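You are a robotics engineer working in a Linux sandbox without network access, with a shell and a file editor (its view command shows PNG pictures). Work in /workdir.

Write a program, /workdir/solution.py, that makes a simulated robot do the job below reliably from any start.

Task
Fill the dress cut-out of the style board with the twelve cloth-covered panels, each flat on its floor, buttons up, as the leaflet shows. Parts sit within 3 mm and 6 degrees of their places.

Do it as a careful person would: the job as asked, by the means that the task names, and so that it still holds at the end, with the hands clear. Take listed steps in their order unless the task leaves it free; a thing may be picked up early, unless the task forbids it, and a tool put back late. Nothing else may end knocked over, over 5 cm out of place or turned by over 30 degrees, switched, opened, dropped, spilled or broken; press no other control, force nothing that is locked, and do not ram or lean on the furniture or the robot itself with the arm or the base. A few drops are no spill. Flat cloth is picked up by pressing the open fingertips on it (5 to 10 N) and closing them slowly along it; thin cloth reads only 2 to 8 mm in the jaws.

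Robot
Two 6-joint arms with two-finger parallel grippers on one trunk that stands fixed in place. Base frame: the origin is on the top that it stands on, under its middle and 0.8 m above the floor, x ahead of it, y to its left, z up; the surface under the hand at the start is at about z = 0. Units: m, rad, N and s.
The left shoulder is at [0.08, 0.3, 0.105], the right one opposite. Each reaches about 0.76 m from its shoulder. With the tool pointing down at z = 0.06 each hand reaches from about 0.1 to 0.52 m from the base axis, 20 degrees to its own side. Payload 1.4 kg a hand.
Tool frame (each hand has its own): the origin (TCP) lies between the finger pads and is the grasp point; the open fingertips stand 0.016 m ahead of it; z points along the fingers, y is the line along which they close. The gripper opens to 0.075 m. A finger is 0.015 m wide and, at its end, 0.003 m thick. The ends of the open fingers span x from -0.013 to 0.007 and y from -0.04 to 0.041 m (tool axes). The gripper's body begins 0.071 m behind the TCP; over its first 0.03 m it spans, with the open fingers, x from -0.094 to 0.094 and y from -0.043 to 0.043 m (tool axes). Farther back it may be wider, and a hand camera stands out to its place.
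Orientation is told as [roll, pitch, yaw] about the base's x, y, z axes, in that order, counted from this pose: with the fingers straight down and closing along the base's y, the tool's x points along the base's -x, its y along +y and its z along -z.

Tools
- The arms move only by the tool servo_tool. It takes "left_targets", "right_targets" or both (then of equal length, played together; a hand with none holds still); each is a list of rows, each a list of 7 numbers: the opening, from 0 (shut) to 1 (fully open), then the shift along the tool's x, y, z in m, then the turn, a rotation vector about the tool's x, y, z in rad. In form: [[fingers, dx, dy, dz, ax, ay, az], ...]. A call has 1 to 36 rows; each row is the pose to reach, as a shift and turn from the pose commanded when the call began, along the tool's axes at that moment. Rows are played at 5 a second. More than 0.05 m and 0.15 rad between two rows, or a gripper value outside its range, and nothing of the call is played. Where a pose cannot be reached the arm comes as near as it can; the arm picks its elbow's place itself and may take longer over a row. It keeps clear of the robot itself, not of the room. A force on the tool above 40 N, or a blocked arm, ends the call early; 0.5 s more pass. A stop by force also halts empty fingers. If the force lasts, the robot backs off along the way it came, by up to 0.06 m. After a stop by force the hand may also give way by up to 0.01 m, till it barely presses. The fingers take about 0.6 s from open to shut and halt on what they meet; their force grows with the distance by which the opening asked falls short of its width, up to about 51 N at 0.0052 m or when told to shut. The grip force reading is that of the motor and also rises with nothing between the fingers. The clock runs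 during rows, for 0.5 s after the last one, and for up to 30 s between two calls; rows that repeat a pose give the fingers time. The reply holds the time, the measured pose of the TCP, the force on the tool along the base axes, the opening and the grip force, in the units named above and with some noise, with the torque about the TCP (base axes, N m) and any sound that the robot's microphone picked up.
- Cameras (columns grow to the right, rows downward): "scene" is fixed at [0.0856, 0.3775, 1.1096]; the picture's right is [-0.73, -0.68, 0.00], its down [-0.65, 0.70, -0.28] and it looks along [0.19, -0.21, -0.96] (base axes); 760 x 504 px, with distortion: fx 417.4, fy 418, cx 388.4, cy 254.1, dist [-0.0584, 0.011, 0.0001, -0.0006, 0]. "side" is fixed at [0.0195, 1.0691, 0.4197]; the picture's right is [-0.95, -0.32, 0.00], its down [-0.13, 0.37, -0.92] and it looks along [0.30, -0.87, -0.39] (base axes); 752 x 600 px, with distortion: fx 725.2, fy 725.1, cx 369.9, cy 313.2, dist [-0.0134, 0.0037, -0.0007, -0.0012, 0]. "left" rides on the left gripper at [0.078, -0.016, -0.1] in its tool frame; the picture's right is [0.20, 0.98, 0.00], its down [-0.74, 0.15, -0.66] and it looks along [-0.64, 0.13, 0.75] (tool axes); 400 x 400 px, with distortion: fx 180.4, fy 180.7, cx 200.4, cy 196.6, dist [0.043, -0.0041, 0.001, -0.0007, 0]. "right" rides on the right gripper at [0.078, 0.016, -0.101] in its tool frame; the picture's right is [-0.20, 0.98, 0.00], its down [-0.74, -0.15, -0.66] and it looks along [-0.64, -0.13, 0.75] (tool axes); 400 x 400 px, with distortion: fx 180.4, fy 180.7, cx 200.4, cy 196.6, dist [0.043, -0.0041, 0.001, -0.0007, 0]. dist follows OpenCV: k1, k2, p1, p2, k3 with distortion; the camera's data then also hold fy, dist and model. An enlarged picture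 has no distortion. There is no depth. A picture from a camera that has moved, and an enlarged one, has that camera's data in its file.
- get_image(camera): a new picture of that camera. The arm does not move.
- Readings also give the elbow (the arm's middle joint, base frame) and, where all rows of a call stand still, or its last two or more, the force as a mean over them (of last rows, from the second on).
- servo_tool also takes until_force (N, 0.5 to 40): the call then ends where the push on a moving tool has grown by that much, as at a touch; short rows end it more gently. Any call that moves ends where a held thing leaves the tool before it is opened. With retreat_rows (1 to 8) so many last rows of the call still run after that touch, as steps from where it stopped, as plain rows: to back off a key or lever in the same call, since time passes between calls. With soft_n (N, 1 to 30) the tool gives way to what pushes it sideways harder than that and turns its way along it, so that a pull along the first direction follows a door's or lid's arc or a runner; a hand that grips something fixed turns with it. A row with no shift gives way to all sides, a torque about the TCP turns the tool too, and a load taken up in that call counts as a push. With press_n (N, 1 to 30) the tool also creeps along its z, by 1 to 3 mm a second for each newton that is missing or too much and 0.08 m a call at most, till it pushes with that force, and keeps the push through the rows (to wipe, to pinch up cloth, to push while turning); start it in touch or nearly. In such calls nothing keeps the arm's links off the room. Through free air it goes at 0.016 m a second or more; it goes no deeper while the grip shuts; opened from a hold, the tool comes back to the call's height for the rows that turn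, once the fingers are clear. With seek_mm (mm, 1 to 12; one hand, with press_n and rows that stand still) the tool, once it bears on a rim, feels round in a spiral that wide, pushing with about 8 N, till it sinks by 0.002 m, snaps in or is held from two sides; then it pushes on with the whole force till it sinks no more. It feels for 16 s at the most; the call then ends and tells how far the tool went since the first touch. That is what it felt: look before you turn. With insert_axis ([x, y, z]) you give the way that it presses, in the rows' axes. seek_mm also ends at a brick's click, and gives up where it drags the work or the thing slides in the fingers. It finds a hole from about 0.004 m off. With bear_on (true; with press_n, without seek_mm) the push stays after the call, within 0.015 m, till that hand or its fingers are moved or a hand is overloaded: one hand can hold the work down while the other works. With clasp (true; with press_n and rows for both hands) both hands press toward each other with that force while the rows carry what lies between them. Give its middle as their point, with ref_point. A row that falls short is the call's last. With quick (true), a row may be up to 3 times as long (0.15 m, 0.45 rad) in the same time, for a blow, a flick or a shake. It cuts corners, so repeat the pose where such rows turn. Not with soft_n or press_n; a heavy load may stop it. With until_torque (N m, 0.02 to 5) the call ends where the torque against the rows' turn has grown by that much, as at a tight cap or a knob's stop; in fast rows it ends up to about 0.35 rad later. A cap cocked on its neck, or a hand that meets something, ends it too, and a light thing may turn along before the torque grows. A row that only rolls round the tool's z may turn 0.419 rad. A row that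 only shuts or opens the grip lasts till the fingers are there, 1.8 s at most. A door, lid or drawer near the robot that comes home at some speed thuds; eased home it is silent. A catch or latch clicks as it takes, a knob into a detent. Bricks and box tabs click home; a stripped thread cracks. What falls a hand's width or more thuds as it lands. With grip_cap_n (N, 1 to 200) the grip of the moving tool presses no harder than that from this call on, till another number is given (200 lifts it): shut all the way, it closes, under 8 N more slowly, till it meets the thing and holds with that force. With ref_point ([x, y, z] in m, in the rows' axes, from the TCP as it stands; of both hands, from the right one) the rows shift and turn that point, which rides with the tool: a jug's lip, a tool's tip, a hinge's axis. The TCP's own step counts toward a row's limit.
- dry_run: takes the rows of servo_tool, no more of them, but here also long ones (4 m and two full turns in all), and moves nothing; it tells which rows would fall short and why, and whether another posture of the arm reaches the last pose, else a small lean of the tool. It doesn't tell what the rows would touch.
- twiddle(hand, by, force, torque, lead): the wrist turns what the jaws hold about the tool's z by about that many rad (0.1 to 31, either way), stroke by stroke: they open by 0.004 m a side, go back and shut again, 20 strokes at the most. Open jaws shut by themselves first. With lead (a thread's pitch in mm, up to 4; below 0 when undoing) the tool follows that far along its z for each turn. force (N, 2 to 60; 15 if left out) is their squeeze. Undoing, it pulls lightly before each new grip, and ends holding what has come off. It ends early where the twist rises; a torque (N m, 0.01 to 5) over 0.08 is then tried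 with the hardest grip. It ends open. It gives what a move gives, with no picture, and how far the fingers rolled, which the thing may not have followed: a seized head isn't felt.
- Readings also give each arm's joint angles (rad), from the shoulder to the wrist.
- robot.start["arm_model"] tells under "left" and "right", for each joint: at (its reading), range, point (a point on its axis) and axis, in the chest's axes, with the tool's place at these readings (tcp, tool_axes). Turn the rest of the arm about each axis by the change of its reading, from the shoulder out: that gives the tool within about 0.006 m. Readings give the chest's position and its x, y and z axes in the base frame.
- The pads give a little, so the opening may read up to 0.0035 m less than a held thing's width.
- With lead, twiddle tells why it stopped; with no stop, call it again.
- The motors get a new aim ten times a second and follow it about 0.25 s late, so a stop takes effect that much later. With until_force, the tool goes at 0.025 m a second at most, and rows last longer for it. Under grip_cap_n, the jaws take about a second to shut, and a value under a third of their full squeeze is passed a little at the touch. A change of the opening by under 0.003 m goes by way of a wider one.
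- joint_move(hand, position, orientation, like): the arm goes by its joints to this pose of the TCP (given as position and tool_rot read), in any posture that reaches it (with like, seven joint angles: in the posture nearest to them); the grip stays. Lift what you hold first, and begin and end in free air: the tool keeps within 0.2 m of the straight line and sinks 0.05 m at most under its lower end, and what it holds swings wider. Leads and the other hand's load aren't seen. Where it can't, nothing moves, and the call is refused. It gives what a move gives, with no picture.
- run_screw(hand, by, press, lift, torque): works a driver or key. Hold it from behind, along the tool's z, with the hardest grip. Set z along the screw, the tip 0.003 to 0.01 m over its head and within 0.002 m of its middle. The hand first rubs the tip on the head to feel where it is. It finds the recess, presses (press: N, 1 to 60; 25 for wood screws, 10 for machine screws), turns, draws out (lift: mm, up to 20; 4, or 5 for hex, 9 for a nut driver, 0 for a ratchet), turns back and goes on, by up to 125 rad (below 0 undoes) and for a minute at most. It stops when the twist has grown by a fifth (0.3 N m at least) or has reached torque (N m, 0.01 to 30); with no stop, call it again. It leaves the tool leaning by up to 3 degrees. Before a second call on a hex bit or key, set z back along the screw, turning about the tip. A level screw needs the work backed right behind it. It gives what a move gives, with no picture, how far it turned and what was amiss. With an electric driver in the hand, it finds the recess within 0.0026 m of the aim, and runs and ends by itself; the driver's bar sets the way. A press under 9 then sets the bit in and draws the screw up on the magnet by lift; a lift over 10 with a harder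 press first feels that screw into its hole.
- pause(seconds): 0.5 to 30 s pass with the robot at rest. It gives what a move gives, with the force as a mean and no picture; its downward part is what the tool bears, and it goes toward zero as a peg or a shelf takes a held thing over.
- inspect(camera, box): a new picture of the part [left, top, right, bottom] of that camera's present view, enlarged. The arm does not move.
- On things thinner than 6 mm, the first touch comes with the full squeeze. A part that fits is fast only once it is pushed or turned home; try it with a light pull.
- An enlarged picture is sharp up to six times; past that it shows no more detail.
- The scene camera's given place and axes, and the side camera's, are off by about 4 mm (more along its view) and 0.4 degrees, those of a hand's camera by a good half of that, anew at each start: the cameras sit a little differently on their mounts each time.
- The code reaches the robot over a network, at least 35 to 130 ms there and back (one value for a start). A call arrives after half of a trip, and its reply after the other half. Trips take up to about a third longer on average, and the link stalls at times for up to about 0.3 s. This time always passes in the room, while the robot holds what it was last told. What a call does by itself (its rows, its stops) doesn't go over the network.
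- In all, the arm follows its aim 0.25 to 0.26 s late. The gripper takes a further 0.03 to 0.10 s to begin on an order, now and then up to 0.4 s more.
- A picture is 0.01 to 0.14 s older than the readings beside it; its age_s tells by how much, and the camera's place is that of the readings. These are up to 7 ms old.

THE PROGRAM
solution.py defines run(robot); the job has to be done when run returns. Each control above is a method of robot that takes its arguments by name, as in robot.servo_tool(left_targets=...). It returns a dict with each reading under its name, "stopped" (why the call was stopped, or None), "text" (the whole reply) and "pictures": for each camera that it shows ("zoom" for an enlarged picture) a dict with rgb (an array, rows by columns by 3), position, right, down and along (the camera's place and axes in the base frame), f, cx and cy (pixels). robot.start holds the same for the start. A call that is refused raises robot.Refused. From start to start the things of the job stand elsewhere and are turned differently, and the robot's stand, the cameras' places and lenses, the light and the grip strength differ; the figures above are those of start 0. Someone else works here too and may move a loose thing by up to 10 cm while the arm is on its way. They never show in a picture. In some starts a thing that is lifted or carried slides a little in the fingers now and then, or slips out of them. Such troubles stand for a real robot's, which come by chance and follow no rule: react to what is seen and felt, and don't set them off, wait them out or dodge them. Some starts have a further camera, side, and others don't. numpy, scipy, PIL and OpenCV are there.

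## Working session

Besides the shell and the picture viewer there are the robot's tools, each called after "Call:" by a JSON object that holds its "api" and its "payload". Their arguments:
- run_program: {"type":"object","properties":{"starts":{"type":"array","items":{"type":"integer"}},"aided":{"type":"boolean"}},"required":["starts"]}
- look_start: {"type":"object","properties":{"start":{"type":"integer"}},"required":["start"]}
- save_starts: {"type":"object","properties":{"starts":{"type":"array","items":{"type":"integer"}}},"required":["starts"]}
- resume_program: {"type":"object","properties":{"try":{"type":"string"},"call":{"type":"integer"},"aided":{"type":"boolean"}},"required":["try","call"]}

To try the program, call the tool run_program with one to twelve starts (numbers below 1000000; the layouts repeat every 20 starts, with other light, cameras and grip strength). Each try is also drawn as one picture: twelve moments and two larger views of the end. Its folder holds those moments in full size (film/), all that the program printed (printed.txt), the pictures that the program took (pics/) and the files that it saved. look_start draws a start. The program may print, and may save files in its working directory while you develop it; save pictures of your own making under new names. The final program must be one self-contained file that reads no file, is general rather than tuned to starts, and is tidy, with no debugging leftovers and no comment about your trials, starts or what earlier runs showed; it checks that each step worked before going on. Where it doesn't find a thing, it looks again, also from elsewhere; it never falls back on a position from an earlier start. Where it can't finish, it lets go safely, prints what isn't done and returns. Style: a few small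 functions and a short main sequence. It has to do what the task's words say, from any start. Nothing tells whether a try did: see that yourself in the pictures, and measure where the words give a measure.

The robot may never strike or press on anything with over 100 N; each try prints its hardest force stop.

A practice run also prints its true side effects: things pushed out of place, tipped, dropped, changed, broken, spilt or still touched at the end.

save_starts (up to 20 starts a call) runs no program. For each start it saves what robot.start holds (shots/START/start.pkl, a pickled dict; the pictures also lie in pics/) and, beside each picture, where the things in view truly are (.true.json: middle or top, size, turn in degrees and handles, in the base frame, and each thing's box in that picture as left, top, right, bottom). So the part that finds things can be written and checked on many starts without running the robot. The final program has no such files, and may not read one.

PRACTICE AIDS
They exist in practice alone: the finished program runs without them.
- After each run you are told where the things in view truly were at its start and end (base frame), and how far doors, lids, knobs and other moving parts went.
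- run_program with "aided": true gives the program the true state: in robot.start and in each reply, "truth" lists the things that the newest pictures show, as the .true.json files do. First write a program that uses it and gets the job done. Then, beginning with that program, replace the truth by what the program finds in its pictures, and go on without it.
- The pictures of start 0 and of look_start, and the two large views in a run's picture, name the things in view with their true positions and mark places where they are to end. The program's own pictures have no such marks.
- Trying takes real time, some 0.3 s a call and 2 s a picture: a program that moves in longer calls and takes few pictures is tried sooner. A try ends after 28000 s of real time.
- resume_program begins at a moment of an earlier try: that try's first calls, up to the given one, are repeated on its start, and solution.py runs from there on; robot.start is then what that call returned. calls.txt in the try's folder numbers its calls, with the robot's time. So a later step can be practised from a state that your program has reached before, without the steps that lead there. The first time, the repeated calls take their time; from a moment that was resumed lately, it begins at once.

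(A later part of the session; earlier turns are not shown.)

View /workdir/pics/a.png

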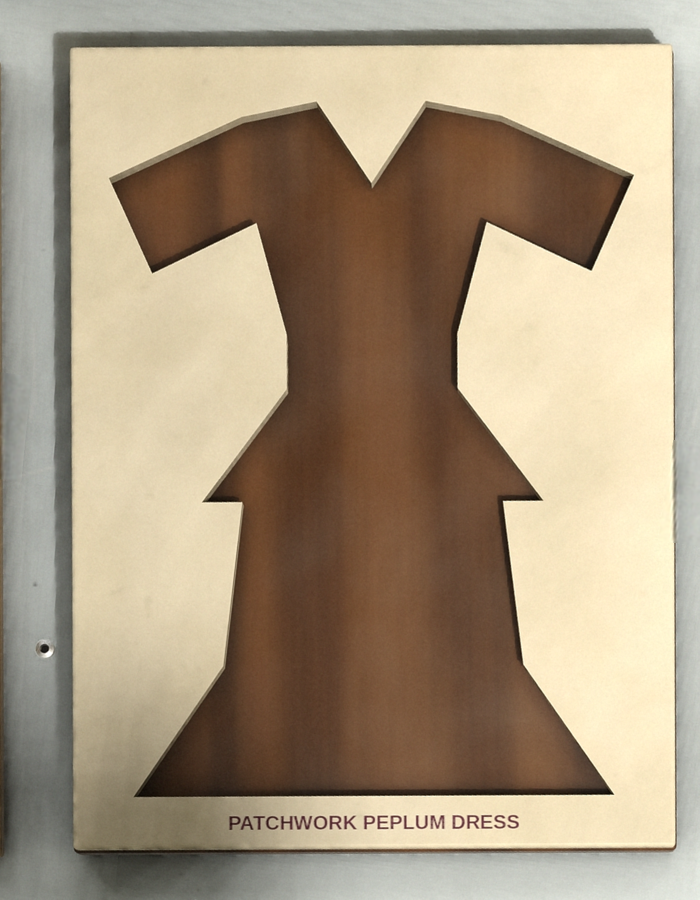

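View /workdir/pics/b.png

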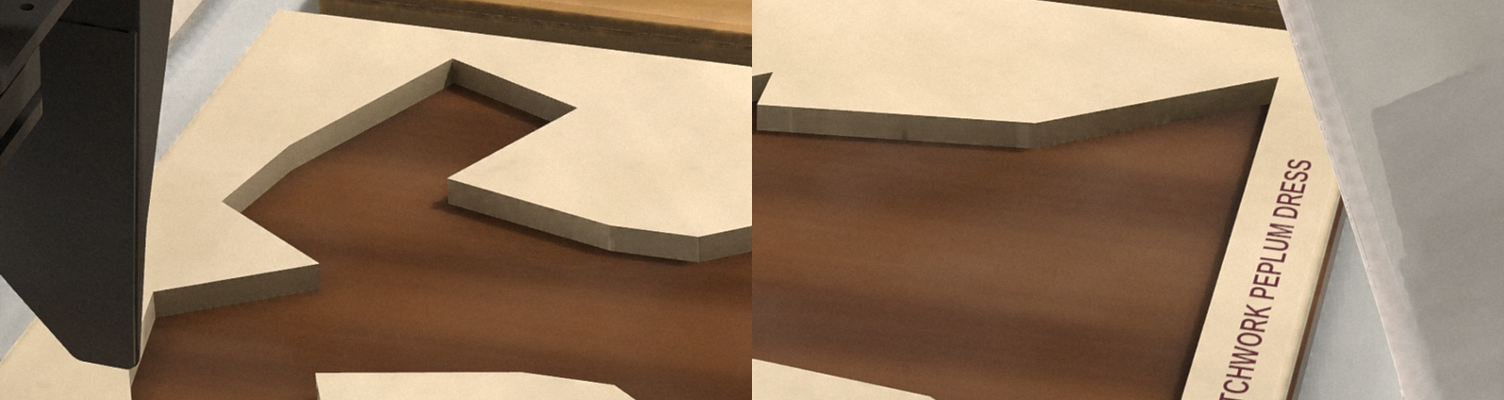

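```bash
cd /workdir; cat > solution.py <<'E'
import numpy as np, pickle, cv2, time
def run(robot):
    log=[]
    def call(tag,f,**k):
        t=time.time()
        r=getattr(robot,f)(**k); log.append((tag,f,k,r,time.time()-t)); return r
    call('jm','joint_move',hand='left',position=[.32,.21,.10],orientation=[0,0,0])
    call('dry','dry_run',left_targets=[[1,-.1,0,0,0,0,0],[1,-.3,0,0,0,0,0]])
    call('img','get_image',camera='left')
    call('z','inspect',camera='left',box=[100,60,300,260])
    call('still','servo_tool',left_targets=[[.25,0,0,0,0,0,0]])
    call('z','inspect',camera='left',box=[0,0,400,400])
    call('p','pause',seconds=2)
    for ax in (1,2,3):
        for s,n in ((1,10),(-1,16),(1,6)):
            for i in range(n):
                row=[.25,0,0,0,0,0,0]; row[ax]=s*.001
                call(f'step{ax}','servo_tool',left_targets=[row])
    for s,n in ((1,8),(-1,12),(1,4)):
        for i in range(n):
            call('yaw','servo_tool',left_targets=[[.25,0,0,0,0,0,s*.01]])
    call('img','get_image',camera='left')
    pickle.dump((robot.start,log),open('log.pkl','wb'))
E
```

```text
(no output)
```

Call:
{"api": "run_program", "payload": {"starts": [0], "aided": true}}

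```text
start 0: the program ran to its end; ended at 101 s after 128 calls; force stops 0; side effects: none; picture: runs/005_start0/film.png
truly, at the start (base frame, m): dress style board middle [0.332, 0.21, 0.011], turned -90.0 degrees; pink bodice panel middle [0.426, 0.008, 0.024], turned -84.0 degrees; yellow bodice panel middle [0.174, 0.598, 0.015], turned -106.0 degrees; green sleeve panel middle [0.468, -0.25, 0.015], turned -177.0 degrees; blue sleeve panel middle [0.358, 0.414, 0.024], turned 96.0 degrees; purple waistband panel middle [0.279, 0.401, 0.024], turned -51.0 degrees; orange peplum panel middle [0.43, -0.078, 0.024], turned -10.0 degrees; teal peplum panel middle [0.365, 0.591, 0.015], turned -37.0 degrees; blue gore panel middle [0.23, -0.082, 0.024], turned -100.0 degrees; red gore panel middle [0.325, 0.01, 0.024], turned -78.0 degrees; green gore panel middle [0.439, 0.406, 0.024], turned -85.0 degrees; yellow flounce panel middle [0.424, 0.498, 0.024], turned -5.0 degrees; pink flounce panel middle [0.228, 0.006, 0.024], turned 174.0 degrees; yellow tailor chalk middle [0.326, -0.312, 0.004], turned -70.0 degrees; pattern weight middle [0.33, -0.43, 0.02], turned -90.0 degrees; first panel board middle [0.332, 0.457, 0.007], turned -90.0 degrees
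truly, at the end (base frame, m): dress style board middle [0.332, 0.21, 0.011], turned -90.0 degrees; pink bodice panel middle [0.426, 0.008, 0.024], turned -84.0 degrees; yellow bodice panel middle [0.174, 0.598, 0.015], turned -106.0 degrees; green sleeve panel middle [0.468, -0.25, 0.015], turned -177.0 degrees; blue sleeve panel middle [0.358, 0.414, 0.024], turned 96.0 degrees; purple waistband panel middle [0.279, 0.401, 0.024], turned -51.0 degrees; orange peplum panel middle [0.43, -0.078, 0.024], turned -10.0 degrees; teal peplum panel middle [0.365, 0.591, 0.015], turned -37.0 degrees; blue gore panel middle [0.23, -0.082, 0.024], turned -100.0 degrees; red gore panel middle [0.325, 0.01, 0.024], turned -78.0 degrees; green gore panel middle [0.439, 0.406, 0.024], turned -85.0 degrees; yellow flounce panel middle [0.424, 0.498, 0.024], turned -5.0 degrees; pink flounce panel middle [0.228, 0.006, 0.024], turned 174.0 degrees; yellow tailor chalk middle [0.326, -0.312, 0.004], turned -70.0 degrees; pattern weight middle [0.33, -0.43, 0.02], turned -90.0 degrees; green tape measure middle [0.206, -0.36, 0.002], its own corners [[0.167, -0.297, 0.0], [0.221, -0.268, 0.0], [0.203, -0.273, 0.0], [0.149, -0.303, 0.0]], 97% lying open
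```

```bash
cd /workdir; python3 - <<'E'
import pickle,glob,numpy as np
S,log=pickle.load(open(glob.glob('runs/005*/log.pkl')[0],'rb'))
for i in (0,1,2,3,4,6):
    tag,f,k,r,dt=log[i]; print('##',tag,dt,list(r.get('pictures',{})),[k for k in r if not k.startswith(('left','right'))]); print(r['text'][:420].replace('\n',' | '))
c=np.zeros(6)
for tag,f,k,r,dt in log[7:-1]:
    c+=k['left_targets'][0][1:]
    print(tag,np.round(c[[0,1,2,5]]*1000).astype(int),np.round((np.array(r['left_position'])-[.32,.21,.1])*1000,1),np.round(np.array(r['left_tool_rot'])*1000).astype(int),*r['left_joint angles'],'F',*r['left_force'])
E
```

```text
## jm 0.695173978805542 [] ['stopped', 'text', 't', 'chest position', 'chest axes', 'truth', 'pictures']
t: 1.1 | left_position: [0.3153, 0.2121, 0.1011] | left_tool_rot: [-0.002, 0.026, -0.026] | left_force: [3.9, -1.9, 0.6] | left_moment: [-0.03, 0.11, -0.09] | left_grip_width: 0.075 | left_finger_force: 0.0 | left_joint angles: [0.284, 0.18, 0.0, 1.728, 1.258, 1.562, 0.258] | left_elbow: [0.125, 0.2809, 0.3649] | right_position: [0.3991, -0.2967, 0.1307] | right_tool_rot: [0.009, -0.007, -0.01] | right_force: [1.2, 0.7, -0.5] | right_moment
## dry 0.14043116569519043 [] ['stopped', 'text', 'truth', 'pictures']
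left hand would fall short: row 2 (row 2: joint 4 at its end (1 is at the shoulder); short by 0.156 m and 0.0 rad; no clear posture reaches the last pose from here)
## img 0.5495209693908691 ['left'] ['stopped', 'text', 'taken', 'truth', 'pictures']
taken
## z 0.6395227909088135 ['zoom'] ['stopped', 'text', '2.03 times; it has an f, cx and cy of its own', 'truth', 'pictures']
2.03 times; it has an f, cx and cy of its own
## still 1.079089879989624 [] ['stopped', 'text', 't', 'chest position', 'chest axes', 'truth', 'pictures']
t: 2.6 | left_position: [0.319, 0.2099, 0.0999] | left_tool_rot: [-0.002, 0.009, -0.011] | left_force: [3.8, -1.3, 0.6] | left_mean force: [3.51, -0.92, 0.7] | left_moment: [-0.03, 0.06, -0.05] | left_grip_width: 0.0186 | left_finger_force: 0.0 | left_joint angles: [0.288, 0.18, 0.0, 1.731, 1.237, 1.566, 0.278] | left_elbow: [0.124, 0.281, 0.365] | right_position: [0.3991, -0.2967, 0.1307] | right_tool_rot: [0.009, -0.007, -0.01] | right_fo
## p 1.0761666297912598 [] ['stopped', 'text', 't', 'chest position', 'chest axes', 'truth', 'pictures']
t: 5.3 | left_position: [0.319, 0.2099, 0.0999] | left_tool_rot: [-0.002, 0.009, -0.011] | left_force: [4.1, -0.5, 1.8] | left_mean force: [4.2, -0.86, 1.04] | left_moment: [-0.04, 0.05, -0.11] | left_grip_width: 0.0186 | left_finger_force: 0.0 | left_joint angles: [0.288, 0.18, 0.0, 1.731, 1.237, 1.567, 0.278] | left_elbow: [0.124, 0.281, 0.365] | right_position: [0.3991, -0.2967, 0.1306] | right_tool_rot: [0.009, -0.007, -0.01] | right_fo
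step1 [1 0 0 0] [-1.1  0.  -0.1] [ -2   9 -11] 0.288 0.18 0.0 1.731 1.237 1.567 0.278 F 3.9 -1.4 1.1
step1 [2 0 0 0] [-2.6 -1.  -0.3] [ -2   9 -11] 0.291 0.176 0.0 1.737 1.237 1.567 0.281 F 7.6 -0.3 2.3
step1 [3 0 0 0] [-2.6 -1.1  0.1] [ -2   7 -11] 0.293 0.173 0.0 1.737 1.237 1.567 0.283 F 6.0 -0.8 0.7
step1 [4 0 0 0] [-4.8 -0.6 -0.5] [ -2  10 -11] 0.293 0.168 0.0 1.745 1.237 1.567 0.283 F 5.9 0.1 1.6
step1 [5 0 0 0] [-6.1 -0.7 -0.8] [ -2  12 -11] 0.295 0.164 0.0 1.751 1.237 1.567 0.284 F 6.0 -1.0 1.0
step1 [6 0 0 0] [-6.7 -0.7  0. ] [ -2   9 -10] 0.295 0.161 0.0 1.754 1.236 1.567 0.286 F 5.9 -1.2 0.8
step1 [7 0 0 0] [-6.8 -0.6  0. ] [ -2   9 -10] 0.295 0.159 0.0 1.754 1.236 1.567 0.286 F 6.3 -1.6 1.8
step1 [8 0 0 0] [-7.7 -0.6 -0.1] [ -2   9 -10] 0.297 0.155 0.0 1.758 1.236 1.567 0.286 F 5.9 -0.8 1.5
step1 [9 0 0 0] [-10.3   0.4  -0.1] [ -2  11 -10] 0.295 0.147 0.0 1.768 1.236 1.567 0.286 F 5.5 -0.6 2.2
step1 [10  0  0  0] [-11.5   0.6  -0.3] [ -2  11 -10] 0.297 0.143 0.0 1.775 1.234 1.567 0.286 F 6.0 -0.9 0.8
step1 [9 0 0 0] [-11.5   0.2  -0.3] [ -2  11 -10] 0.297 0.143 0.0 1.775 1.234 1.567 0.288 F -0.3 1.4 -0.6
step1 [8 0 0 0] [-11.1   0.3  -0.2] [-2 11 -9] 0.297 0.143 0.0 1.773 1.236 1.567 0.288 F -4.6 1.9 -2.6
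step1 [7 0 0 0] [-8.6  0.1  0.5] [-2  7 -7] 0.295 0.15 0.0 1.763 1.236 1.567 0.288 F -5.6 2.4 -2.0
step1 [6 0 0 0] [-8.6 -0.6  0.2] [-2  9 -9] 0.297 0.152 0.0 1.761 1.236 1.567 0.288 F -5.5 1.8 -2.2
step1 [5 0 0 0] [-7.5 -0.8  0.7] [-2  7 -9] 0.297 0.154 0.0 1.758 1.236 1.567 0.288 F -5.7 1.9 -2.3
step1 [4 0 0 0] [-6.2 -0.4 -0.1] [-2  9 -5] 0.293 0.161 0.0 1.752 1.236 1.567 0.288 F -6.5 2.5 -1.8
step1 [3 0 0 0] [-4.7 -0.4  0.2] [-2  7 -5] 0.293 0.166 0.0 1.747 1.236 1.567 0.288 F -7.2 0.7 -2.1
step1 [2 0 0 0] [-4.4 -0.4  0.4] [-2  7 -5] 0.291 0.166 0.0 1.745 1.236 1.567 0.288 F -6.1 0.5 -1.9
step1 [1 0 0 0] [-3.2 -0.4 -0.7] [-2  9 -2] 0.29 0.173 0.0 1.742 1.237 1.567 0.288 F -5.4 0.9 -2.2
step1 [0 0 0 0] [-3.  -0.4 -0.6] [-2  9 -2] 0.29 0.173 0.0 1.74 1.236 1.567 0.288 F -3.9 0.9 -1.1
step1 [-1  0  0  0] [-0.4 -1.   0. ] [-2  5 -2] 0.29 0.178 0.0 1.73 1.237 1.567 0.288 F -6.6 0.4 -2.1
step1 [-2  0  0  0] [ 0.7 -1.3  0.4] [-4  3 -2] 0.29 0.182 0.0 1.724 1.237 1.567 0.288 F -5.6 1.8 -3.0
step1 [-3  0  0  0] [ 2.  -1.7  0.2] [-4  3 -2] 0.288 0.187 0.0 1.719 1.237 1.567 0.288 F -6.6 0.3 -1.9
step1 [-4  0  0  0] [ 3.2 -1.2 -0.5] [-1  5  2] 0.286 0.194 0.0 1.716 1.237 1.567 0.288 F -6.6 0.5 -1.2
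step1 [-5  0  0  0] [ 4.1 -1.6 -0.5] [-1  5  2] 0.286 0.195 0.0 1.712 1.237 1.567 0.288 F -7.2 1.4 -2.2
step1 [-6  0  0  0] [ 4.9 -0.7 -0.6] [-1  5  4] 0.283 0.197 0.0 1.71 1.239 1.567 0.288 F -6.5 1.4 -2.3
step1 [-5  0  0  0] [ 4.8 -1.1 -0.5] [-1  3  4] 0.284 0.197 0.0 1.71 1.237 1.567 0.288 F -4.3 0.7 -1.0
step1 [-4  0  0  0] [ 4.8 -0.9 -0.5] [-1  3  4] 0.284 0.197 0.0 1.71 1.237 1.567 0.288 F 2.9 -1.1 0.8
step1 [-3  0  0  0] [ 3.5 -1.1 -0.4] [-1  5  2] 0.286 0.192 0.0 1.716 1.237 1.567 0.288 F 7.2 -2.4 1.4
step1 [-2  0  0  0] [ 2.5 -1.  -0.7] [-2  7  0] 0.286 0.192 0.0 1.719 1.237 1.567 0.288 F 5.6 -2.0 1.7
step1 [-1  0  0  0] [ 1.3 -1.1 -1.1] [-2  9  0] 0.288 0.188 0.0 1.724 1.237 1.567 0.288 F 7.0 -1.6 1.3
step1 [0 0 0 0] [-0.8 -0.3 -1.1] [-2  9  0] 0.288 0.182 0.0 1.733 1.237 1.567 0.288 F 4.6 -1.6 1.6
step2 [0 1 0 0] [-0.5  0.4 -0.9] [ 0 11  2] 0.284 0.182 0.0 1.733 1.237 1.567 0.288 F 1.3 -0.3 -1.8
step2 [0 2 0 0] [-1.2  1.3 -1.2] [ 0 11  5] 0.283 0.18 0.0 1.737 1.236 1.567 0.288 F 5.1 -2.3 1.2
step2 [0 3 0 0] [-1.2  1.3 -1.2] [ 0 11  5] 0.283 0.18 0.0 1.737 1.236 1.567 0.286 F 5.2 -3.9 2.4
step2 [0 4 0 0] [-1.2  2.3 -0.7] [-2  9  7] 0.279 0.176 0.0 1.737 1.236 1.567 0.286 F 5.1 -2.6 1.3
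step2 [0 5 0 0] [-0.6  3.2 -0.6] [-2  7  7] 0.276 0.175 0.0 1.737 1.236 1.567 0.283 F 3.7 -2.2 -0.1
step2 [0 6 0 0] [-0.6  3.9 -0.7] [-2  7  7] 0.274 0.175 0.0 1.737 1.236 1.567 0.281 F 3.5 -1.7 -1.5
step2 [0 7 0 0] [-0.4  5.2  0.2] [-2  5  7] 0.269 0.173 0.0 1.738 1.236 1.567 0.278 F 4.8 -1.9 1.5
step2 [0 8 0 0] [ 0.   6.4 -0.1] [-2  5  7] 0.265 0.171 0.0 1.738 1.236 1.567 0.272 F 4.3 -1.3 0.5
step2 [0 9 0 0] [0.  6.9 0.4] [-2  4  7] 0.264 0.169 0.0 1.738 1.236 1.567 0.271 F 5.8 -2.9 1.3
step2 [ 0 10  0  0] [-0.4  9.   0.2] [-2  5  7] 0.258 0.169 0.0 1.742 1.236 1.567 0.265 F 4.5 -3.1 0.6
step2 [0 9 0 0] [-1.   8.2 -0.1] [-2  7  2] 0.262 0.169 0.0 1.742 1.236 1.567 0.264 F 4.8 -1.9 1.9
step2 [0 8 0 0] [-1.   7.7 -0.2] [-2  7  0] 0.264 0.169 0.0 1.742 1.236 1.567 0.264 F -3.1 1.7 -1.9
step2 [0 7 0 0] [-0.9  7.5  0.2] [-2  7  0] 0.264 0.169 0.0 1.742 1.236 1.567 0.264 F -3.6 1.6 -1.4
step2 [0 6 0 0] [-0.8  6.   0.1] [-2  5 -5] 0.269 0.171 0.0 1.738 1.236 1.567 0.265 F -4.7 0.8 -1.1
step2 [0 5 0 0] [-0.8  6.   0.1] [-2  5 -5] 0.269 0.171 0.0 1.738 1.236 1.567 0.265 F -5.2 2.4 -1.2
step2 [0 4 0 0] [-1.   5.4  0.3] [-2  5 -7] 0.272 0.171 0.0 1.74 1.236 1.567 0.265 F 0.2 2.1 1.4
step2 [0 3 0 0] [-1.5  3.6  0.1] [ -1   5 -12] 0.279 0.171 0.0 1.738 1.236 1.567 0.267 F -4.6 1.2 -0.9
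step2 [0 2 0 0] [-1.5  3.3  0.1] [ -1   5 -10] 0.279 0.171 0.0 1.738 1.236 1.567 0.269 F -3.0 2.6 -1.6
step2 [0 1 0 0] [-1.2  2.1  0.4] [ -1   5 -10] 0.283 0.173 0.0 1.737 1.236 1.567 0.272 F -5.4 2.8 -2.3
step2 [0 0 0 0] [-0.6  0.9  0.8] [ -1   4 -10] 0.286 0.175 0.0 1.733 1.237 1.567 0.276 F -5.6 2.4 -1.9
step2 [ 0 -1  0  0] [-0.8  0.1  0.4] [ -1   4 -10] 0.288 0.175 0.0 1.733 1.236 1.567 0.278 F -3.7 2.2 0.2
step2 [ 0 -2  0  0] [-1.1 -1.6  0.3] [ -1   4 -10] 0.293 0.175 0.0 1.733 1.236 1.567 0.283 F 0.5 1.8 1.9
step2 [ 0 -3  0  0] [-1.  -1.5 -0.1] [ -1   5 -10] 0.293 0.176 0.0 1.733 1.236 1.567 0.283 F -4.4 2.4 -1.8
step2 [ 0 -4  0  0] [-1.5 -3.   0. ] [ -1   5 -10] 0.298 0.178 0.0 1.731 1.237 1.567 0.288 F -5.3 2.5 -2.2
step2 [ 0 -5  0  0] [-1.5 -3.9  0.1] [ -1   5 -10] 0.3 0.178 0.0 1.731 1.237 1.567 0.29 F -3.4 2.2 -1.8
step2 [ 0 -6  0  0] [-0.7 -5.2  0.6] [ -1   4 -10] 0.304 0.18 0.0 1.726 1.237 1.567 0.293 F -5.0 3.2 -2.6
step2 [ 0 -5  0  0] [ 0.  -5.   0.6] [ -3   2 -10] 0.304 0.182 0.0 1.723 1.237 1.567 0.293 F -6.8 2.5 -2.0
step2 [ 0 -4  0  0] [ 0.2 -4.5  0.5] [-4  2 -7] 0.3 0.182 0.0 1.724 1.237 1.567 0.293 F 1.3 -0.8 2.0
step2 [ 0 -3  0  0] [ 0.1 -4.4  0.5] [-4  2 -7] 0.3 0.182 0.0 1.724 1.237 1.567 0.293 F 0.9 -1.0 1.9
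step2 [ 0 -2  0  0] [-0.2 -3.9  0.2] [-2  3 -5] 0.298 0.182 0.0 1.726 1.237 1.567 0.293 F 2.7 -1.6 1.7
step2 [ 0 -1  0  0] [ 0.  -2.1  0.3] [-2  4  0] 0.293 0.182 0.0 1.728 1.237 1.567 0.293 F 4.4 -1.6 2.0
step2 [0 0 0 0] [-0.6 -1.4 -0.3] [-2  5  2] 0.291 0.18 0.0 1.731 1.236 1.567 0.293 F 5.4 -2.6 0.8
step3 [0 0 1 0] [-1.7 -1.2 -1.2] [ 0 10  2] 0.291 0.18 0.0 1.735 1.236 1.567 0.293 F 4.6 -2.2 1.8
step3 [0 0 2 0] [-1.5 -1.  -1.2] [ 0 10  2] 0.29 0.18 0.0 1.735 1.236 1.567 0.293 F -2.2 -0.4 -1.4
step3 [0 0 3 0] [-1.4 -0.7 -1.8] [ 0 10  4] 0.29 0.18 0.0 1.738 1.234 1.567 0.293 F 3.8 -2.8 2.9
step3 [0 0 4 0] [-2.5 -0.5 -4. ] [ 0 12  4] 0.29 0.18 0.0 1.747 1.227 1.567 0.293 F 4.8 -2.1 2.1
step3 [0 0 5 0] [-2.5 -0.3 -4.8] [ 0 12  4] 0.29 0.18 0.0 1.751 1.223 1.567 0.293 F 4.2 -3.1 1.0
step3 [0 0 6 0] [-1.7 -0.5 -5.3] [0 9 4] 0.29 0.18 0.0 1.751 1.22 1.567 0.293 F 2.9 -1.4 1.2
step3 [0 0 7 0] [-1.1 -0.8 -5.9] [-2  7  4] 0.29 0.18 0.0 1.752 1.215 1.567 0.293 F 0.3 -0.6 2.7
step3 [0 0 8 0] [-2.4 -0.5 -7.9] [ 0 10  3] 0.29 0.18 0.0 1.761 1.21 1.567 0.293 F 4.9 -1.6 1.6
step3 [0 0 9 0] [-2.  -0.3 -8.4] [0 9 3] 0.288 0.18 0.0 1.763 1.206 1.567 0.293 F 3.3 -2.0 2.2
step3 [ 0  0 10  0] [-2.  -0.5 -9.2] [0 9 3] 0.29 0.18 0.0 1.766 1.203 1.567 0.293 F 0.9 -1.0 1.3
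step3 [0 0 9 0] [-2.  -0.5 -9.3] [0 7 3] 0.29 0.18 0.0 1.766 1.203 1.567 0.293 F -0.3 -0.2 1.5
step3 [0 0 8 0] [-0.7 -0.8 -8.3] [-2  3  3] 0.29 0.18 0.0 1.763 1.203 1.567 0.293 F -4.1 0.8 -2.2
step3 [0 0 7 0] [ 0.  -1.2 -7.8] [-2  1  3] 0.29 0.18 0.0 1.759 1.203 1.567 0.293 F -4.1 0.4 -2.2
step3 [0 0 6 0] [ 0.5 -1.1 -7.4] [-4  0  3] 0.29 0.18 0.0 1.758 1.203 1.567 0.293 F -3.2 1.1 -2.6
step3 [0 0 5 0] [ 0.5 -1.8 -6. ] [-4  0  2] 0.291 0.18 0.0 1.752 1.208 1.567 0.293 F -3.0 1.3 -2.6
step3 [0 0 4 0] [ 1.  -1.4 -4.8] [-4 -2  3] 0.29 0.18 0.0 1.747 1.213 1.567 0.293 F -4.1 1.5 -2.5
step3 [0 0 3 0] [ 0.  -1.3 -4.3] [-2  2  2] 0.29 0.18 0.0 1.745 1.216 1.567 0.293 F -1.3 -0.1 -3.2
step3 [0 0 2 0] [-0.1 -1.  -4.2] [-2  4  3] 0.29 0.18 0.0 1.745 1.218 1.567 0.293 F -2.7 0.5 -3.4
step3 [0 0 1 0] [ 0.2 -1.3 -2.6] [-2  4  2] 0.29 0.18 0.0 1.74 1.225 1.567 0.293 F -1.0 -0.6 -2.6
step3 [0 0 0 0] [ 0.1 -1.1 -1.9] [-2  4  3] 0.29 0.18 0.0 1.737 1.227 1.567 0.291 F -0.5 0.1 -4.4
step3 [ 0  0 -1  0] [ 0.5 -1.1 -1. ] [-2  2  3] 0.288 0.18 0.0 1.733 1.23 1.567 0.291 F -2.1 -0.6 -3.2
step3 [ 0  0 -2  0] [ 0.9 -1.1 -0.1] [-2  0  3] 0.288 0.18 0.0 1.73 1.232 1.567 0.291 F -2.1 0.5 -3.3
step3 [ 0  0 -3  0] [ 0.5 -1.   0.9] [-2  2  3] 0.288 0.18 0.0 1.726 1.237 1.567 0.291 F -1.4 0.9 -2.5
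step3 [ 0  0 -4  0] [ 0.3 -1.4  2.4] [-2  2  2] 0.29 0.178 0.0 1.721 1.243 1.567 0.291 F -0.7 0.2 -3.0
step3 [ 0  0 -5  0] [ 1.1 -1.2  3.6] [-4  0  3] 0.288 0.18 0.0 1.714 1.248 1.567 0.291 F -2.6 1.0 -3.4
step3 [ 0  0 -6  0] [ 1.  -1.4  4.9] [-2  2  2] 0.29 0.18 0.0 1.71 1.253 1.567 0.291 F -1.4 0.8 -3.2
step3 [ 0  0 -5  0] [ 0.7 -0.9  4.7] [-2  2  5] 0.288 0.178 0.0 1.71 1.253 1.567 0.291 F 4.7 -1.7 1.4
step3 [ 0  0 -4  0] [-0.4 -0.4  4.4] [-2  5  4] 0.288 0.178 0.0 1.716 1.253 1.567 0.291 F 5.3 -1.9 1.4
step3 [ 0  0 -3  0] [-0.5 -0.4  4. ] [-2  5  4] 0.288 0.178 0.0 1.716 1.253 1.567 0.291 F 2.7 -0.9 2.9
step3 [ 0  0 -2  0] [-0.8 -0.7  3.5] [0 7 3] 0.288 0.178 0.0 1.717 1.253 1.567 0.291 F 2.7 -0.7 2.2
step3 [ 0  0 -1  0] [-0.7 -0.2  2.7] [0 7 5] 0.288 0.178 0.0 1.723 1.248 1.569 0.291 F 2.1 -1.6 2.0
step3 [0 0 0 0] [-1.1 -0.4  0.9] [0 9 3] 0.288 0.178 0.0 1.728 1.243 1.569 0.291 F 3.4 -1.3 2.6
yaw [ 0  0  0 10] [-1.6 -1.   0. ] [-2  7 -2] 0.291 0.176 0.0 1.733 1.237 1.567 0.29 F 6.1 -1.3 1.5
yaw [ 0  0  0 20] [-0.8 -0.8 -0.2] [ -2   5 -10] 0.291 0.178 0.0 1.733 1.236 1.567 0.281 F -2.8 2.1 -2.7
yaw [ 0  0  0 30] [-0.6 -1.1  0.1] [ -2   2 -17] 0.293 0.176 0.0 1.731 1.236 1.569 0.276 F -0.7 0.3 -2.1
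yaw [ 0  0  0 40] [ 0.  -0.2  0.4] [ -2   2 -28] 0.291 0.178 0.0 1.73 1.236 1.569 0.264 F -6.3 0.7 -1.6
yaw [ 0  0  0 50] [-0.1 -0.4  0.5] [ -2   2 -38] 0.293 0.178 0.0 1.73 1.236 1.569 0.255 F -1.0 -0.4 -1.3
yaw [ 0  0  0 60] [0.  0.  0.5] [ -2   2 -45] 0.293 0.178 0.0 1.728 1.236 1.569 0.246 F -6.1 1.4 -1.6
yaw [ 0  0  0 70] [-0.3  0.2  0.2] [ -2   2 -56] 0.293 0.178 0.0 1.73 1.236 1.569 0.239 F 0.3 -1.0 2.6
yaw [ 0  0  0 80] [-0.2  0.4 -0.1] [ -2   2 -68] 0.295 0.178 0.0 1.73 1.234 1.569 0.227 F -2.2 1.1 0.1
yaw [ 0  0  0 70] [-0.1  0.5 -0.1] [ -2   2 -67] 0.295 0.18 0.0 1.73 1.234 1.569 0.227 F -1.9 0.3 -0.4
yaw [ 0  0  0 60] [-0.1  0.7  0. ] [ -2   2 -65] 0.293 0.178 0.0 1.73 1.234 1.569 0.229 F 0.6 0.1 0.4
yaw [ 0  0  0 50] [0.1 0.5 0. ] [ -2   2 -59] 0.293 0.18 0.0 1.73 1.234 1.569 0.234 F -3.7 1.2 -1.9
yaw [ 0  0  0 40] [0.2 0.3 0. ] [ -2   2 -52] 0.291 0.18 0.0 1.73 1.234 1.569 0.241 F -4.9 2.4 -3.1
yaw [ 0  0  0 30] [0.3 0.5 0.1] [ -2   2 -44] 0.29 0.178 0.0 1.73 1.234 1.569 0.246 F -2.1 0.5 -2.2
yaw [ 0  0  0 20] [1.1 0.1 0.6] [ -4  -2 -35] 0.29 0.18 0.0 1.726 1.234 1.569 0.255 F -1.6 0.5 -1.4
yaw [ 0  0  0 10] [ 0.1 -0.1  0.6] [ -2   0 -26] 0.29 0.176 0.0 1.73 1.234 1.569 0.264 F 3.4 -0.6 -0.7
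yaw [0 0 0 0] [ 0.2 -0.3  0.5] [ -2   0 -10] 0.288 0.176 0.0 1.73 1.234 1.569 0.278 F 2.0 -2.3 0.8
yaw [  0   0   0 -10] [ 0.3 -0.4  0.5] [-2  0 -2] 0.288 0.176 0.0 1.73 1.234 1.569 0.286 F 2.7 -1.5 0.3
yaw [  0   0   0 -20] [-0.1  0.2  0.1] [-2  2  5] 0.286 0.176 0.0 1.733 1.234 1.569 0.29 F 4.6 -2.2 1.3
yaw [  0   0   0 -30] [-0.3 -0.4 -0.1] [-1  3 12] 0.286 0.176 0.0 1.733 1.234 1.569 0.298 F 4.0 -0.8 1.9
yaw [  0   0   0 -40] [-0.3 -0.5 -0.3] [-2  4 23] 0.286 0.176 0.0 1.735 1.234 1.569 0.309 F 2.7 -1.7 1.6
yaw [  0   0   0 -30] [-0.1  0.1 -0.3] [-2  3 28] 0.283 0.176 0.0 1.735 1.234 1.569 0.311 F 1.7 -1.4 0.7
yaw [  0   0   0 -20] [-0.1 -0.7 -0.2] [-2  3 24] 0.286 0.178 0.0 1.733 1.234 1.569 0.311 F -6.1 1.6 -2.1
yaw [  0   0   0 -10] [-0.1 -0.9 -0.1] [-2  3 22] 0.286 0.178 0.0 1.733 1.234 1.569 0.309 F -2.0 0.7 -0.9
yaw [0 0 0 0] [ 0.  -0.4 -0.1] [-2  4 11] 0.286 0.178 0.0 1.731 1.234 1.569 0.298 F -5.0 1.7 -1.8
```

```bash
cd /workdir; python3 - <<'E'
import pickle,glob,numpy as np,cv2
S,log=pickle.load(open(glob.glob('runs/005*/log.pkl')[0],'rb'))
ims=[]
for i in (2,3,5):
    p=list(log[i][3]['pictures'].values())[0]; print({a:(b if a!='rgb' else b.shape) for a,b in p.items()}); ims.append(cv2.resize(p['rgb'],(500,500),interpolation=cv2.INTER_CUBIC))
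cv2.imwrite('pics/a.png',np.hstack(ims)[...,::-1])
for s in range(20):
    d=pickle.load(open(f'shots/{s}/start.pkl','rb')); p=d['pictures']['left']; q=d['pictures']['right']
    print(s,d['left_position'],d['left_tool_rot'],d['right_position'],p['f'],p['cx'],p['cy'],p['dist'][0],q['f'],d['arm_model']['left']['point'][0])
E
```

```text
{'position': array([0.241 , 0.1954, 0.2009]), 'right': array([-0.1869,  0.9824, -0.0011]), 'down': array([0.7501, 0.1434, 0.6456]), 'along': array([ 0.6344,  0.1199, -0.7637]), 'f': 180.4, 'cx': 200.4, 'cy': 196.6, 'fy': 180.7, 'dist': array([ 0.043 , -0.0041,  0.001 , -0.0007,  0.    ]), 'model': 'radial', 'age_s': 0.049, 'rgb': (400, 400, 3)}
{'position': array([0.2413, 0.1946, 0.2007]), 'right': array([-0.1891,  0.982 , -0.002 ]), 'down': array([0.748 , 0.1455, 0.6475]), 'along': array([ 0.6361,  0.1209, -0.7621]), 'f': 365.7, 'cx': 200.5, 'cy': 271.7, 'age_s': 0.049, 'rgb': (400, 400, 3)}
{'position': array([0.2416, 0.1941, 0.2001]), 'right': array([-1.919e-01,  9.814e-01, -3.000e-04]), 'down': array([0.7461, 0.1461, 0.6496]), 'along': array([ 0.6375,  0.1245, -0.7603]), 'f': 188.2, 'cx': 199.9, 'cy': 197.3, 'age_s': 0.044, 'rgb': (400, 400, 3)}
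0 [0.3986, 0.297, 0.1311] [-0.007, -0.002, 0.01] [0.3991, -0.2967, 0.1306] 180.4 200.4 196.6 0.043 180.4 [0.06, 0.3, -0.0409]
1 [0.3994, 0.2968, 0.1302] [-0.007, -0.007, 0.009] [0.3996, -0.2966, 0.1309] 180.4 200.4 196.6 0.043 180.4 [0.06, 0.3, -0.0409]
2 [0.2911, 0.4317, 0.1214] [0.0, 0.011, 0.01] [0.3973, -0.2971, 0.1295] 180.4 200.4 196.6 0.043 180.4 [0.06, 0.3, -0.0409]
3 [0.3994, 0.2963, 0.1122] [-0.01, -0.007, 0.007] [0.3998, -0.2965, 0.1309] 180.4 200.4 196.6 0.043 180.4 [0.06, 0.3, -0.0409]
4 [0.4001, 0.2966, 0.1299] [-0.009, -0.009, 0.009] [0.3992, -0.2969, 0.1304] 180.4 200.4 196.6 0.043 180.4 [0.06, 0.3, -0.0409]
5 [0.2475, 0.4842, 0.1295] [-0.002, 0.01, 0.011] [0.3994, -0.2972, 0.1307] 180.4 200.4 196.6 0.043 180.4 [0.06, 0.3, -0.0409]
6 [0.3995, 0.2965, 0.1316] [-0.009, -0.009, 0.009] [0.4, -0.2967, 0.1305] 180.4 200.4 196.6 0.043 180.4 [0.06, 0.3, -0.0409]
7 [0.2564, 0.4762, 0.13] [0.0, 0.011, 0.009] [0.3992, -0.2972, 0.1311] 180.4 200.4 196.6 0.043 180.4 [0.06, 0.3, -0.0409]
8 [0.3996, 0.2965, 0.1299] [-0.009, -0.007, 0.011] [0.3991, -0.2968, 0.1308] 180.4 200.4 196.6 0.043 180.4 [0.06, 0.3, -0.0409]
9 [0.2483, 0.4839, 0.1299] [-0.002, 0.009, 0.007] [0.399, -0.2967, 0.1307] 180.4 200.4 196.6 0.043 180.4 [0.06, 0.3, -0.0409]
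10 [0.3998, 0.2967, 0.1335] [-0.009, -0.009, 0.007] [0.3997, -0.2969, 0.1307] 180.4 200.4 196.6 0.043 180.4 [0.06, 0.3, -0.0409]
11 [0.3998, 0.2962, 0.1342] [-0.01, -0.009, 0.007] [0.3992, -0.2964, 0.1308] 180.4 200.4 196.6 0.043 180.4 [0.06, 0.3, -0.0409]
12 [0.3994, 0.2964, 0.1169] [-0.009, -0.007, 0.007] [0.397, -0.2969, 0.132] 180.4 200.4 196.6 0.043 180.4 [0.06, 0.3, -0.0409]
13 [0.249, 0.4827, 0.1305] [0.0, 0.01, 0.012] [0.3992, -0.2969, 0.1306] 180.4 200.4 196.6 0.043 180.4 [0.06, 0.3, -0.0409]
14 [0.3992, 0.2967, 0.1302] [-0.008, -0.007, 0.007] [0.3995, -0.2971, 0.1307] 180.4 200.4 196.6 0.043 180.4 [0.06, 0.3, -0.0409]
15 [0.2577, 0.4739, 0.1341] [0.0, 0.012, 0.009] [0.3972, -0.2972, 0.1312] 180.4 200.4 196.6 0.043 180.4 [0.06, 0.3, -0.0409]
16 [0.3992, 0.2965, 0.1349] [-0.007, -0.007, 0.009] [0.3996, -0.2972, 0.1307] 180.4 200.4 196.6 0.043 180.4 [0.06, 0.3, -0.0409]
17 [0.4002, 0.2962, 0.1087] [-0.011, -0.009, 0.007] [0.4, -0.2968, 0.1306] 180.4 200.4 196.6 0.043 180.4 [0.06, 0.3, -0.0409]
18 [0.3991, 0.2962, 0.1313] [-0.009, -0.007, 0.01] [0.3997, -0.2969, 0.1304] 180.4 200.4 196.6 0.043 180.4 [0.06, 0.3, -0.0409]
19 [0.3995, 0.2964, 0.1205] [-0.009, -0.007, 0.009] [0.3972, -0.2965, 0.1302] 180.4 200.4 196.6 0.043 180.4 [0.06, 0.3, -0.0409]
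```

View /workdir/pics/a.png

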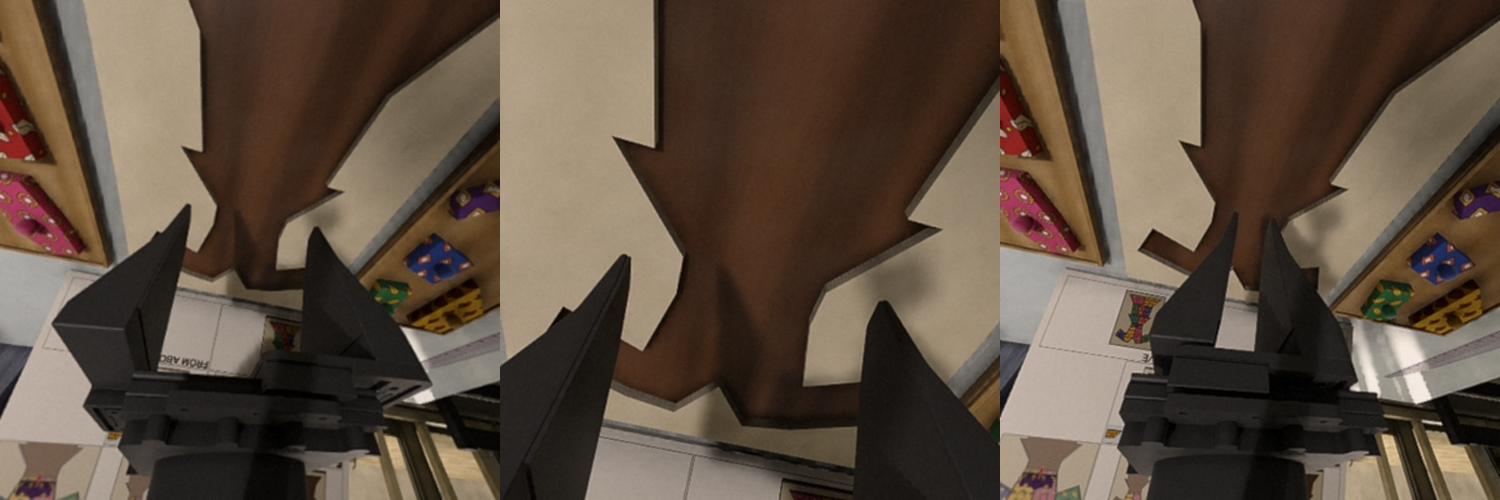

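```bash
cd /workdir; cat > dev/kin.py <<'E'
import numpy as np, cv2, pickle
from scipy.spatial.transform import Rotation as Rot
DOWN = np.diag([-1.0, 1.0, -1.0])
BASE = {"left": np.array([0.06, 0.3, 0.105]), "right": np.array([0.06, -0.3, 0.105])}
SHOULDER, UPPER, FORE, WRIST, FORE_BEND = 0.02, 0.2641, 0.2523, 0.074, 0.2403
TOOL = np.array([0.0439, 0.0, 0.1664])
LOW = np.array([-2.5, -1.536, 0.035, -1.536, -1.536, -2.059]); HIGH = np.array([2.5, 2.059, 3.054, 1.536, 1.536, 2.059])
def pose(p, R=np.eye(3)):
    T=np.eye(4); T[:3,:3]=R; T[:3,3]=p; return T
def tool(p,yaw=0,tilt=0): return pose(p,Rot.from_euler('yz',[-tilt,yaw]).as_matrix()@DOWN)
def fk(hand,q):
    a=np.array([q[1],q[1]+q[2]-FORE_BEND,q[1]+q[2]+q[3]]); L=np.array([UPPER,FORE,WRIST])
    r=SHOULDER+L@np.sin(a)
    R=Rot.from_euler('ZYX',[q[0],a[2],q[4]]).as_matrix()@Rot.from_euler('z',q[5]).as_matrix()
    return pose(BASE[hand]+[r*np.cos(q[0]),r*np.sin(q[0]),L@np.cos(a)]+R@TOOL,R)
def ik(hand,T):
    R=T[:3,:3]; w=T[:3,3]-R@TOOL-BASE[hand]
    yaw=np.arctan2(w[1],w[0])
    pitch,side,roll=Rot.from_matrix(DOWN@Rot.from_euler('z',-yaw).as_matrix()@R).as_euler('YXZ'); pitch+=np.pi
    r=np.hypot(*w[:2])-SHOULDER-WRIST*np.sin(pitch); z=w[2]-WRIST*np.cos(pitch)
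    c=(r*r+z*z-UPPER**2-FORE**2)/(2*UPPER*FORE)
    if abs(c)>1: return None
    b=np.arccos(c); s=np.arctan2(r,z)-np.arctan2(FORE*np.sin(b),UPPER+FORE*c)
    return np.array([yaw,s,b+FORE_BEND,pitch-s-b-FORE_BEND,side,roll])
def read(r,hand): return pose(r[hand+'_position'],Rot.from_euler('xyz',r[hand+'_tool_rot']).as_matrix()@DOWN)
def proj(p,X):
    R=np.array([p['right'],p['down'],p['along']]); c=(np.atleast_2d(X)-p['position'])@R.T
    K=np.array([[p['f'],0,p['cx']],[0,p.get('fy',p['f']),p['cy']],[0,0,1]])
    return cv2.projectPoints(c,np.zeros(3),np.zeros(3),K,np.array(p.get('dist',np.zeros(5))))[0][:,0]
class Arm:
    def __init__(s,robot,hand): s.robot=robot; s.hand=hand; s.r=robot.start; s.grip=1.; s.cmd=read(s.r,hand)
    def play(s,Ts,**k):
        for i in range(0,len(Ts),36):
            rows=[]
            for T in Ts[i:i+36]:
                D=np.linalg.inv(s.cmd)@T; rows.append([s.grip,*map(float,D[:3,3]),*map(float,Rot.from_matrix(D[:3,:3]).as_rotvec())])
            s.r=s.robot.servo_tool(**{s.hand+'_targets':rows},**k); s.cmd=T
            if s.r['stopped']: print('STOP',s.r['stopped']); s.cmd=read(s.r,s.hand); break
        return s.r
    def sync(s):
        s.cmd=read(s.r,s.hand)
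        s.r=s.robot.joint_move(hand=s.hand,position=s.r[s.hand+'_position'],orientation=s.r[s.hand+'_tool_rot'])
    def go(s,T,hold=2):
        a,b=ik(s.hand,s.cmd),ik(s.hand,T); n=int(np.abs(b-a).sum()/.11)+1
        return s.play([fk(s.hand,a+(b-a)*(i+1)/n) for i in range(n)]+[T]*hold)
    def line(s,T,step=.01,hold=2,**k):
        rv=Rot.from_matrix(s.cmd[:3,:3].T@T[:3,:3]).as_rotvec(); d=T[:3,3]-s.cmd[:3,3]
        n=int(max(np.linalg.norm(d)/step,np.linalg.norm(rv)/.1))+1
        return s.play([pose(s.cmd[:3,3]+d*(i+1)/n,s.cmd[:3,:3]@Rot.from_rotvec(rv*(i+1)/n).as_matrix()) for i in range(n)]+[T]*hold,**k)
def ok(hand,T,m=.03):
    q=ik(hand,T); return q is not None and (q>LOW+m).all() and (q<HIGH-m).all()
E
python3 - <<'E'
import sys; sys.path.insert(0,'/workdir/dev')
from kin import *
S,log=pickle.load(open('/workdir/runs/005_start0/log.pkl','rb'))
for r in (S,log[0][3],pickle.load(open('/workdir/shots/9/start.pkl','rb'))):
  for h in BASE:
    T=read(r,h); q=ik(h,T); print(q.round(3),r[h+'_joint angles'],np.abs(fk(h,q)-T).max())
E
cat > dev/e2.py <<'E'
def run(robot):
    out=[]; S=robot.start
    A={h:Arm(robot,h) for h in BASE}
    for a in A.values(): a.sync()
    A['left'].go(tool([-.08,.52,.18],2.1)); A['right'].go(tool([.28,-.45,.16],-.6))
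    r=robot.get_image(camera='scene'); truth=r['truth']; out.append(('all','scene',truth,r['pictures']['scene'],None,None))
    for t in truth:
        n=t['name']
        if n.endswith('panel'):
            u,v=proj(S['pictures']['scene'],np.array(t['centre']))[0]; h=42
            try: r=robot.inspect(camera='scene',box=[int(u-h),int(v-h),int(u+h),int(v+h)])
            except robot.Refused as e: print(n,e); continue
            out.append((n,'scene',t,r['pictures']['zoom'],None,None))
        if n.startswith('dress'):
            board=t
            for dx,dy,h in ((0,0,100),(0,.3,110),(0,-.3,110)):
                u,v=proj(S['pictures']['scene'],np.array(t['centre'])+[dx,dy,0])[0]
                r=robot.inspect(camera='scene',box=[max(0,int(u-h)),max(0,int(v-h)),min(760,int(u+h)),min(504,int(v+h))])
                out.append((n if dy==0 else 'tile','scene',t,r['pictures']['zoom'],None,None))
    for a in A.values(): a.grip=.6
    A['left'].go(tool([.3,.45,.15],.5))
    rng=np.random.default_rng(int(S['pictures']['scene']['position'][2]*1e4))
    for t in sorted(truth,key=lambda t:-t['centre'][1]):
        if not t['name'].endswith('panel'): continue
        c=np.array(t['centre']); h='left' if c[1]>board['centre'][1] else 'right'; d=c-BASE[h]
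        if not .2<np.hypot(*d[:2])<.5: continue
        for dyaw in (-1.2,1.2):
            for tilt in (0,.2,.35):
                T=tool([c[0],c[1],.08],np.arctan2(d[1],d[0])+dyaw*rng.uniform(.3,1.3),tilt)
                if ok(h,T): break
            else: continue
            A[h].go(T)
            r=robot.inspect(camera=h,box=[100,80,300,280]); out.append((t['name'],h,t,r['pictures']['zoom'],A[h].r,T))
    a=A['left']; a.grip=.21
    for i in range(14):
        T=tool(np.array(board['centre'])+[rng.uniform(-.12,.1),rng.uniform(-.07,.07),rng.uniform(.05,.08)],rng.uniform(-1.7,1.1),rng.uniform(0,.35))
        if not ok('left',T) or np.hypot(*(T[:2,3]-BASE['left'][:2]))<.2: continue
        a.go(T); r=robot.get_image(camera='left'); out.append((board['name'],'left',board,r['pictures']['left'],a.r,T))
    pickle.dump(out,open('zooms.pkl','wb'))
E
cat dev/kin.py dev/e2.py > solution.py
```

```text
[-0.004  0.434  1.269  1.436  0.007 -0.014] [0.003, 0.435, 0.0, 1.269, 1.436, 1.564, 0.014] 2.5326962749261384e-16
[ 0.004  0.431  1.275  1.428 -0.009  0.014] [0.003, 0.433, 0.0, 1.272, 1.429, 1.562, 0.014] 1.97758476261356e-16
[-0.285  0.179  1.73   1.257  0.009 -0.259] [0.284, 0.18, 0.0, 1.728, 1.258, 1.562, 0.258] 2.220446049250313e-16
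[ 0.004  0.431  1.275  1.428 -0.009  0.014] [0.003, 0.433, 0.0, 1.272, 1.429, 1.562, 0.014] 1.97758476261356e-16
[ 0.668  0.099  1.704  1.347 -0.004  0.661] [-0.668, 0.099, 0.0, 1.703, 1.346, 1.574, -0.66] 5.48172618408671e-16
[ 0.003  0.433  1.273  1.431 -0.009  0.014] [0.003, 0.433, 0.0, 1.272, 1.431, 1.562, 0.014] 5.551115123125783e-16
```

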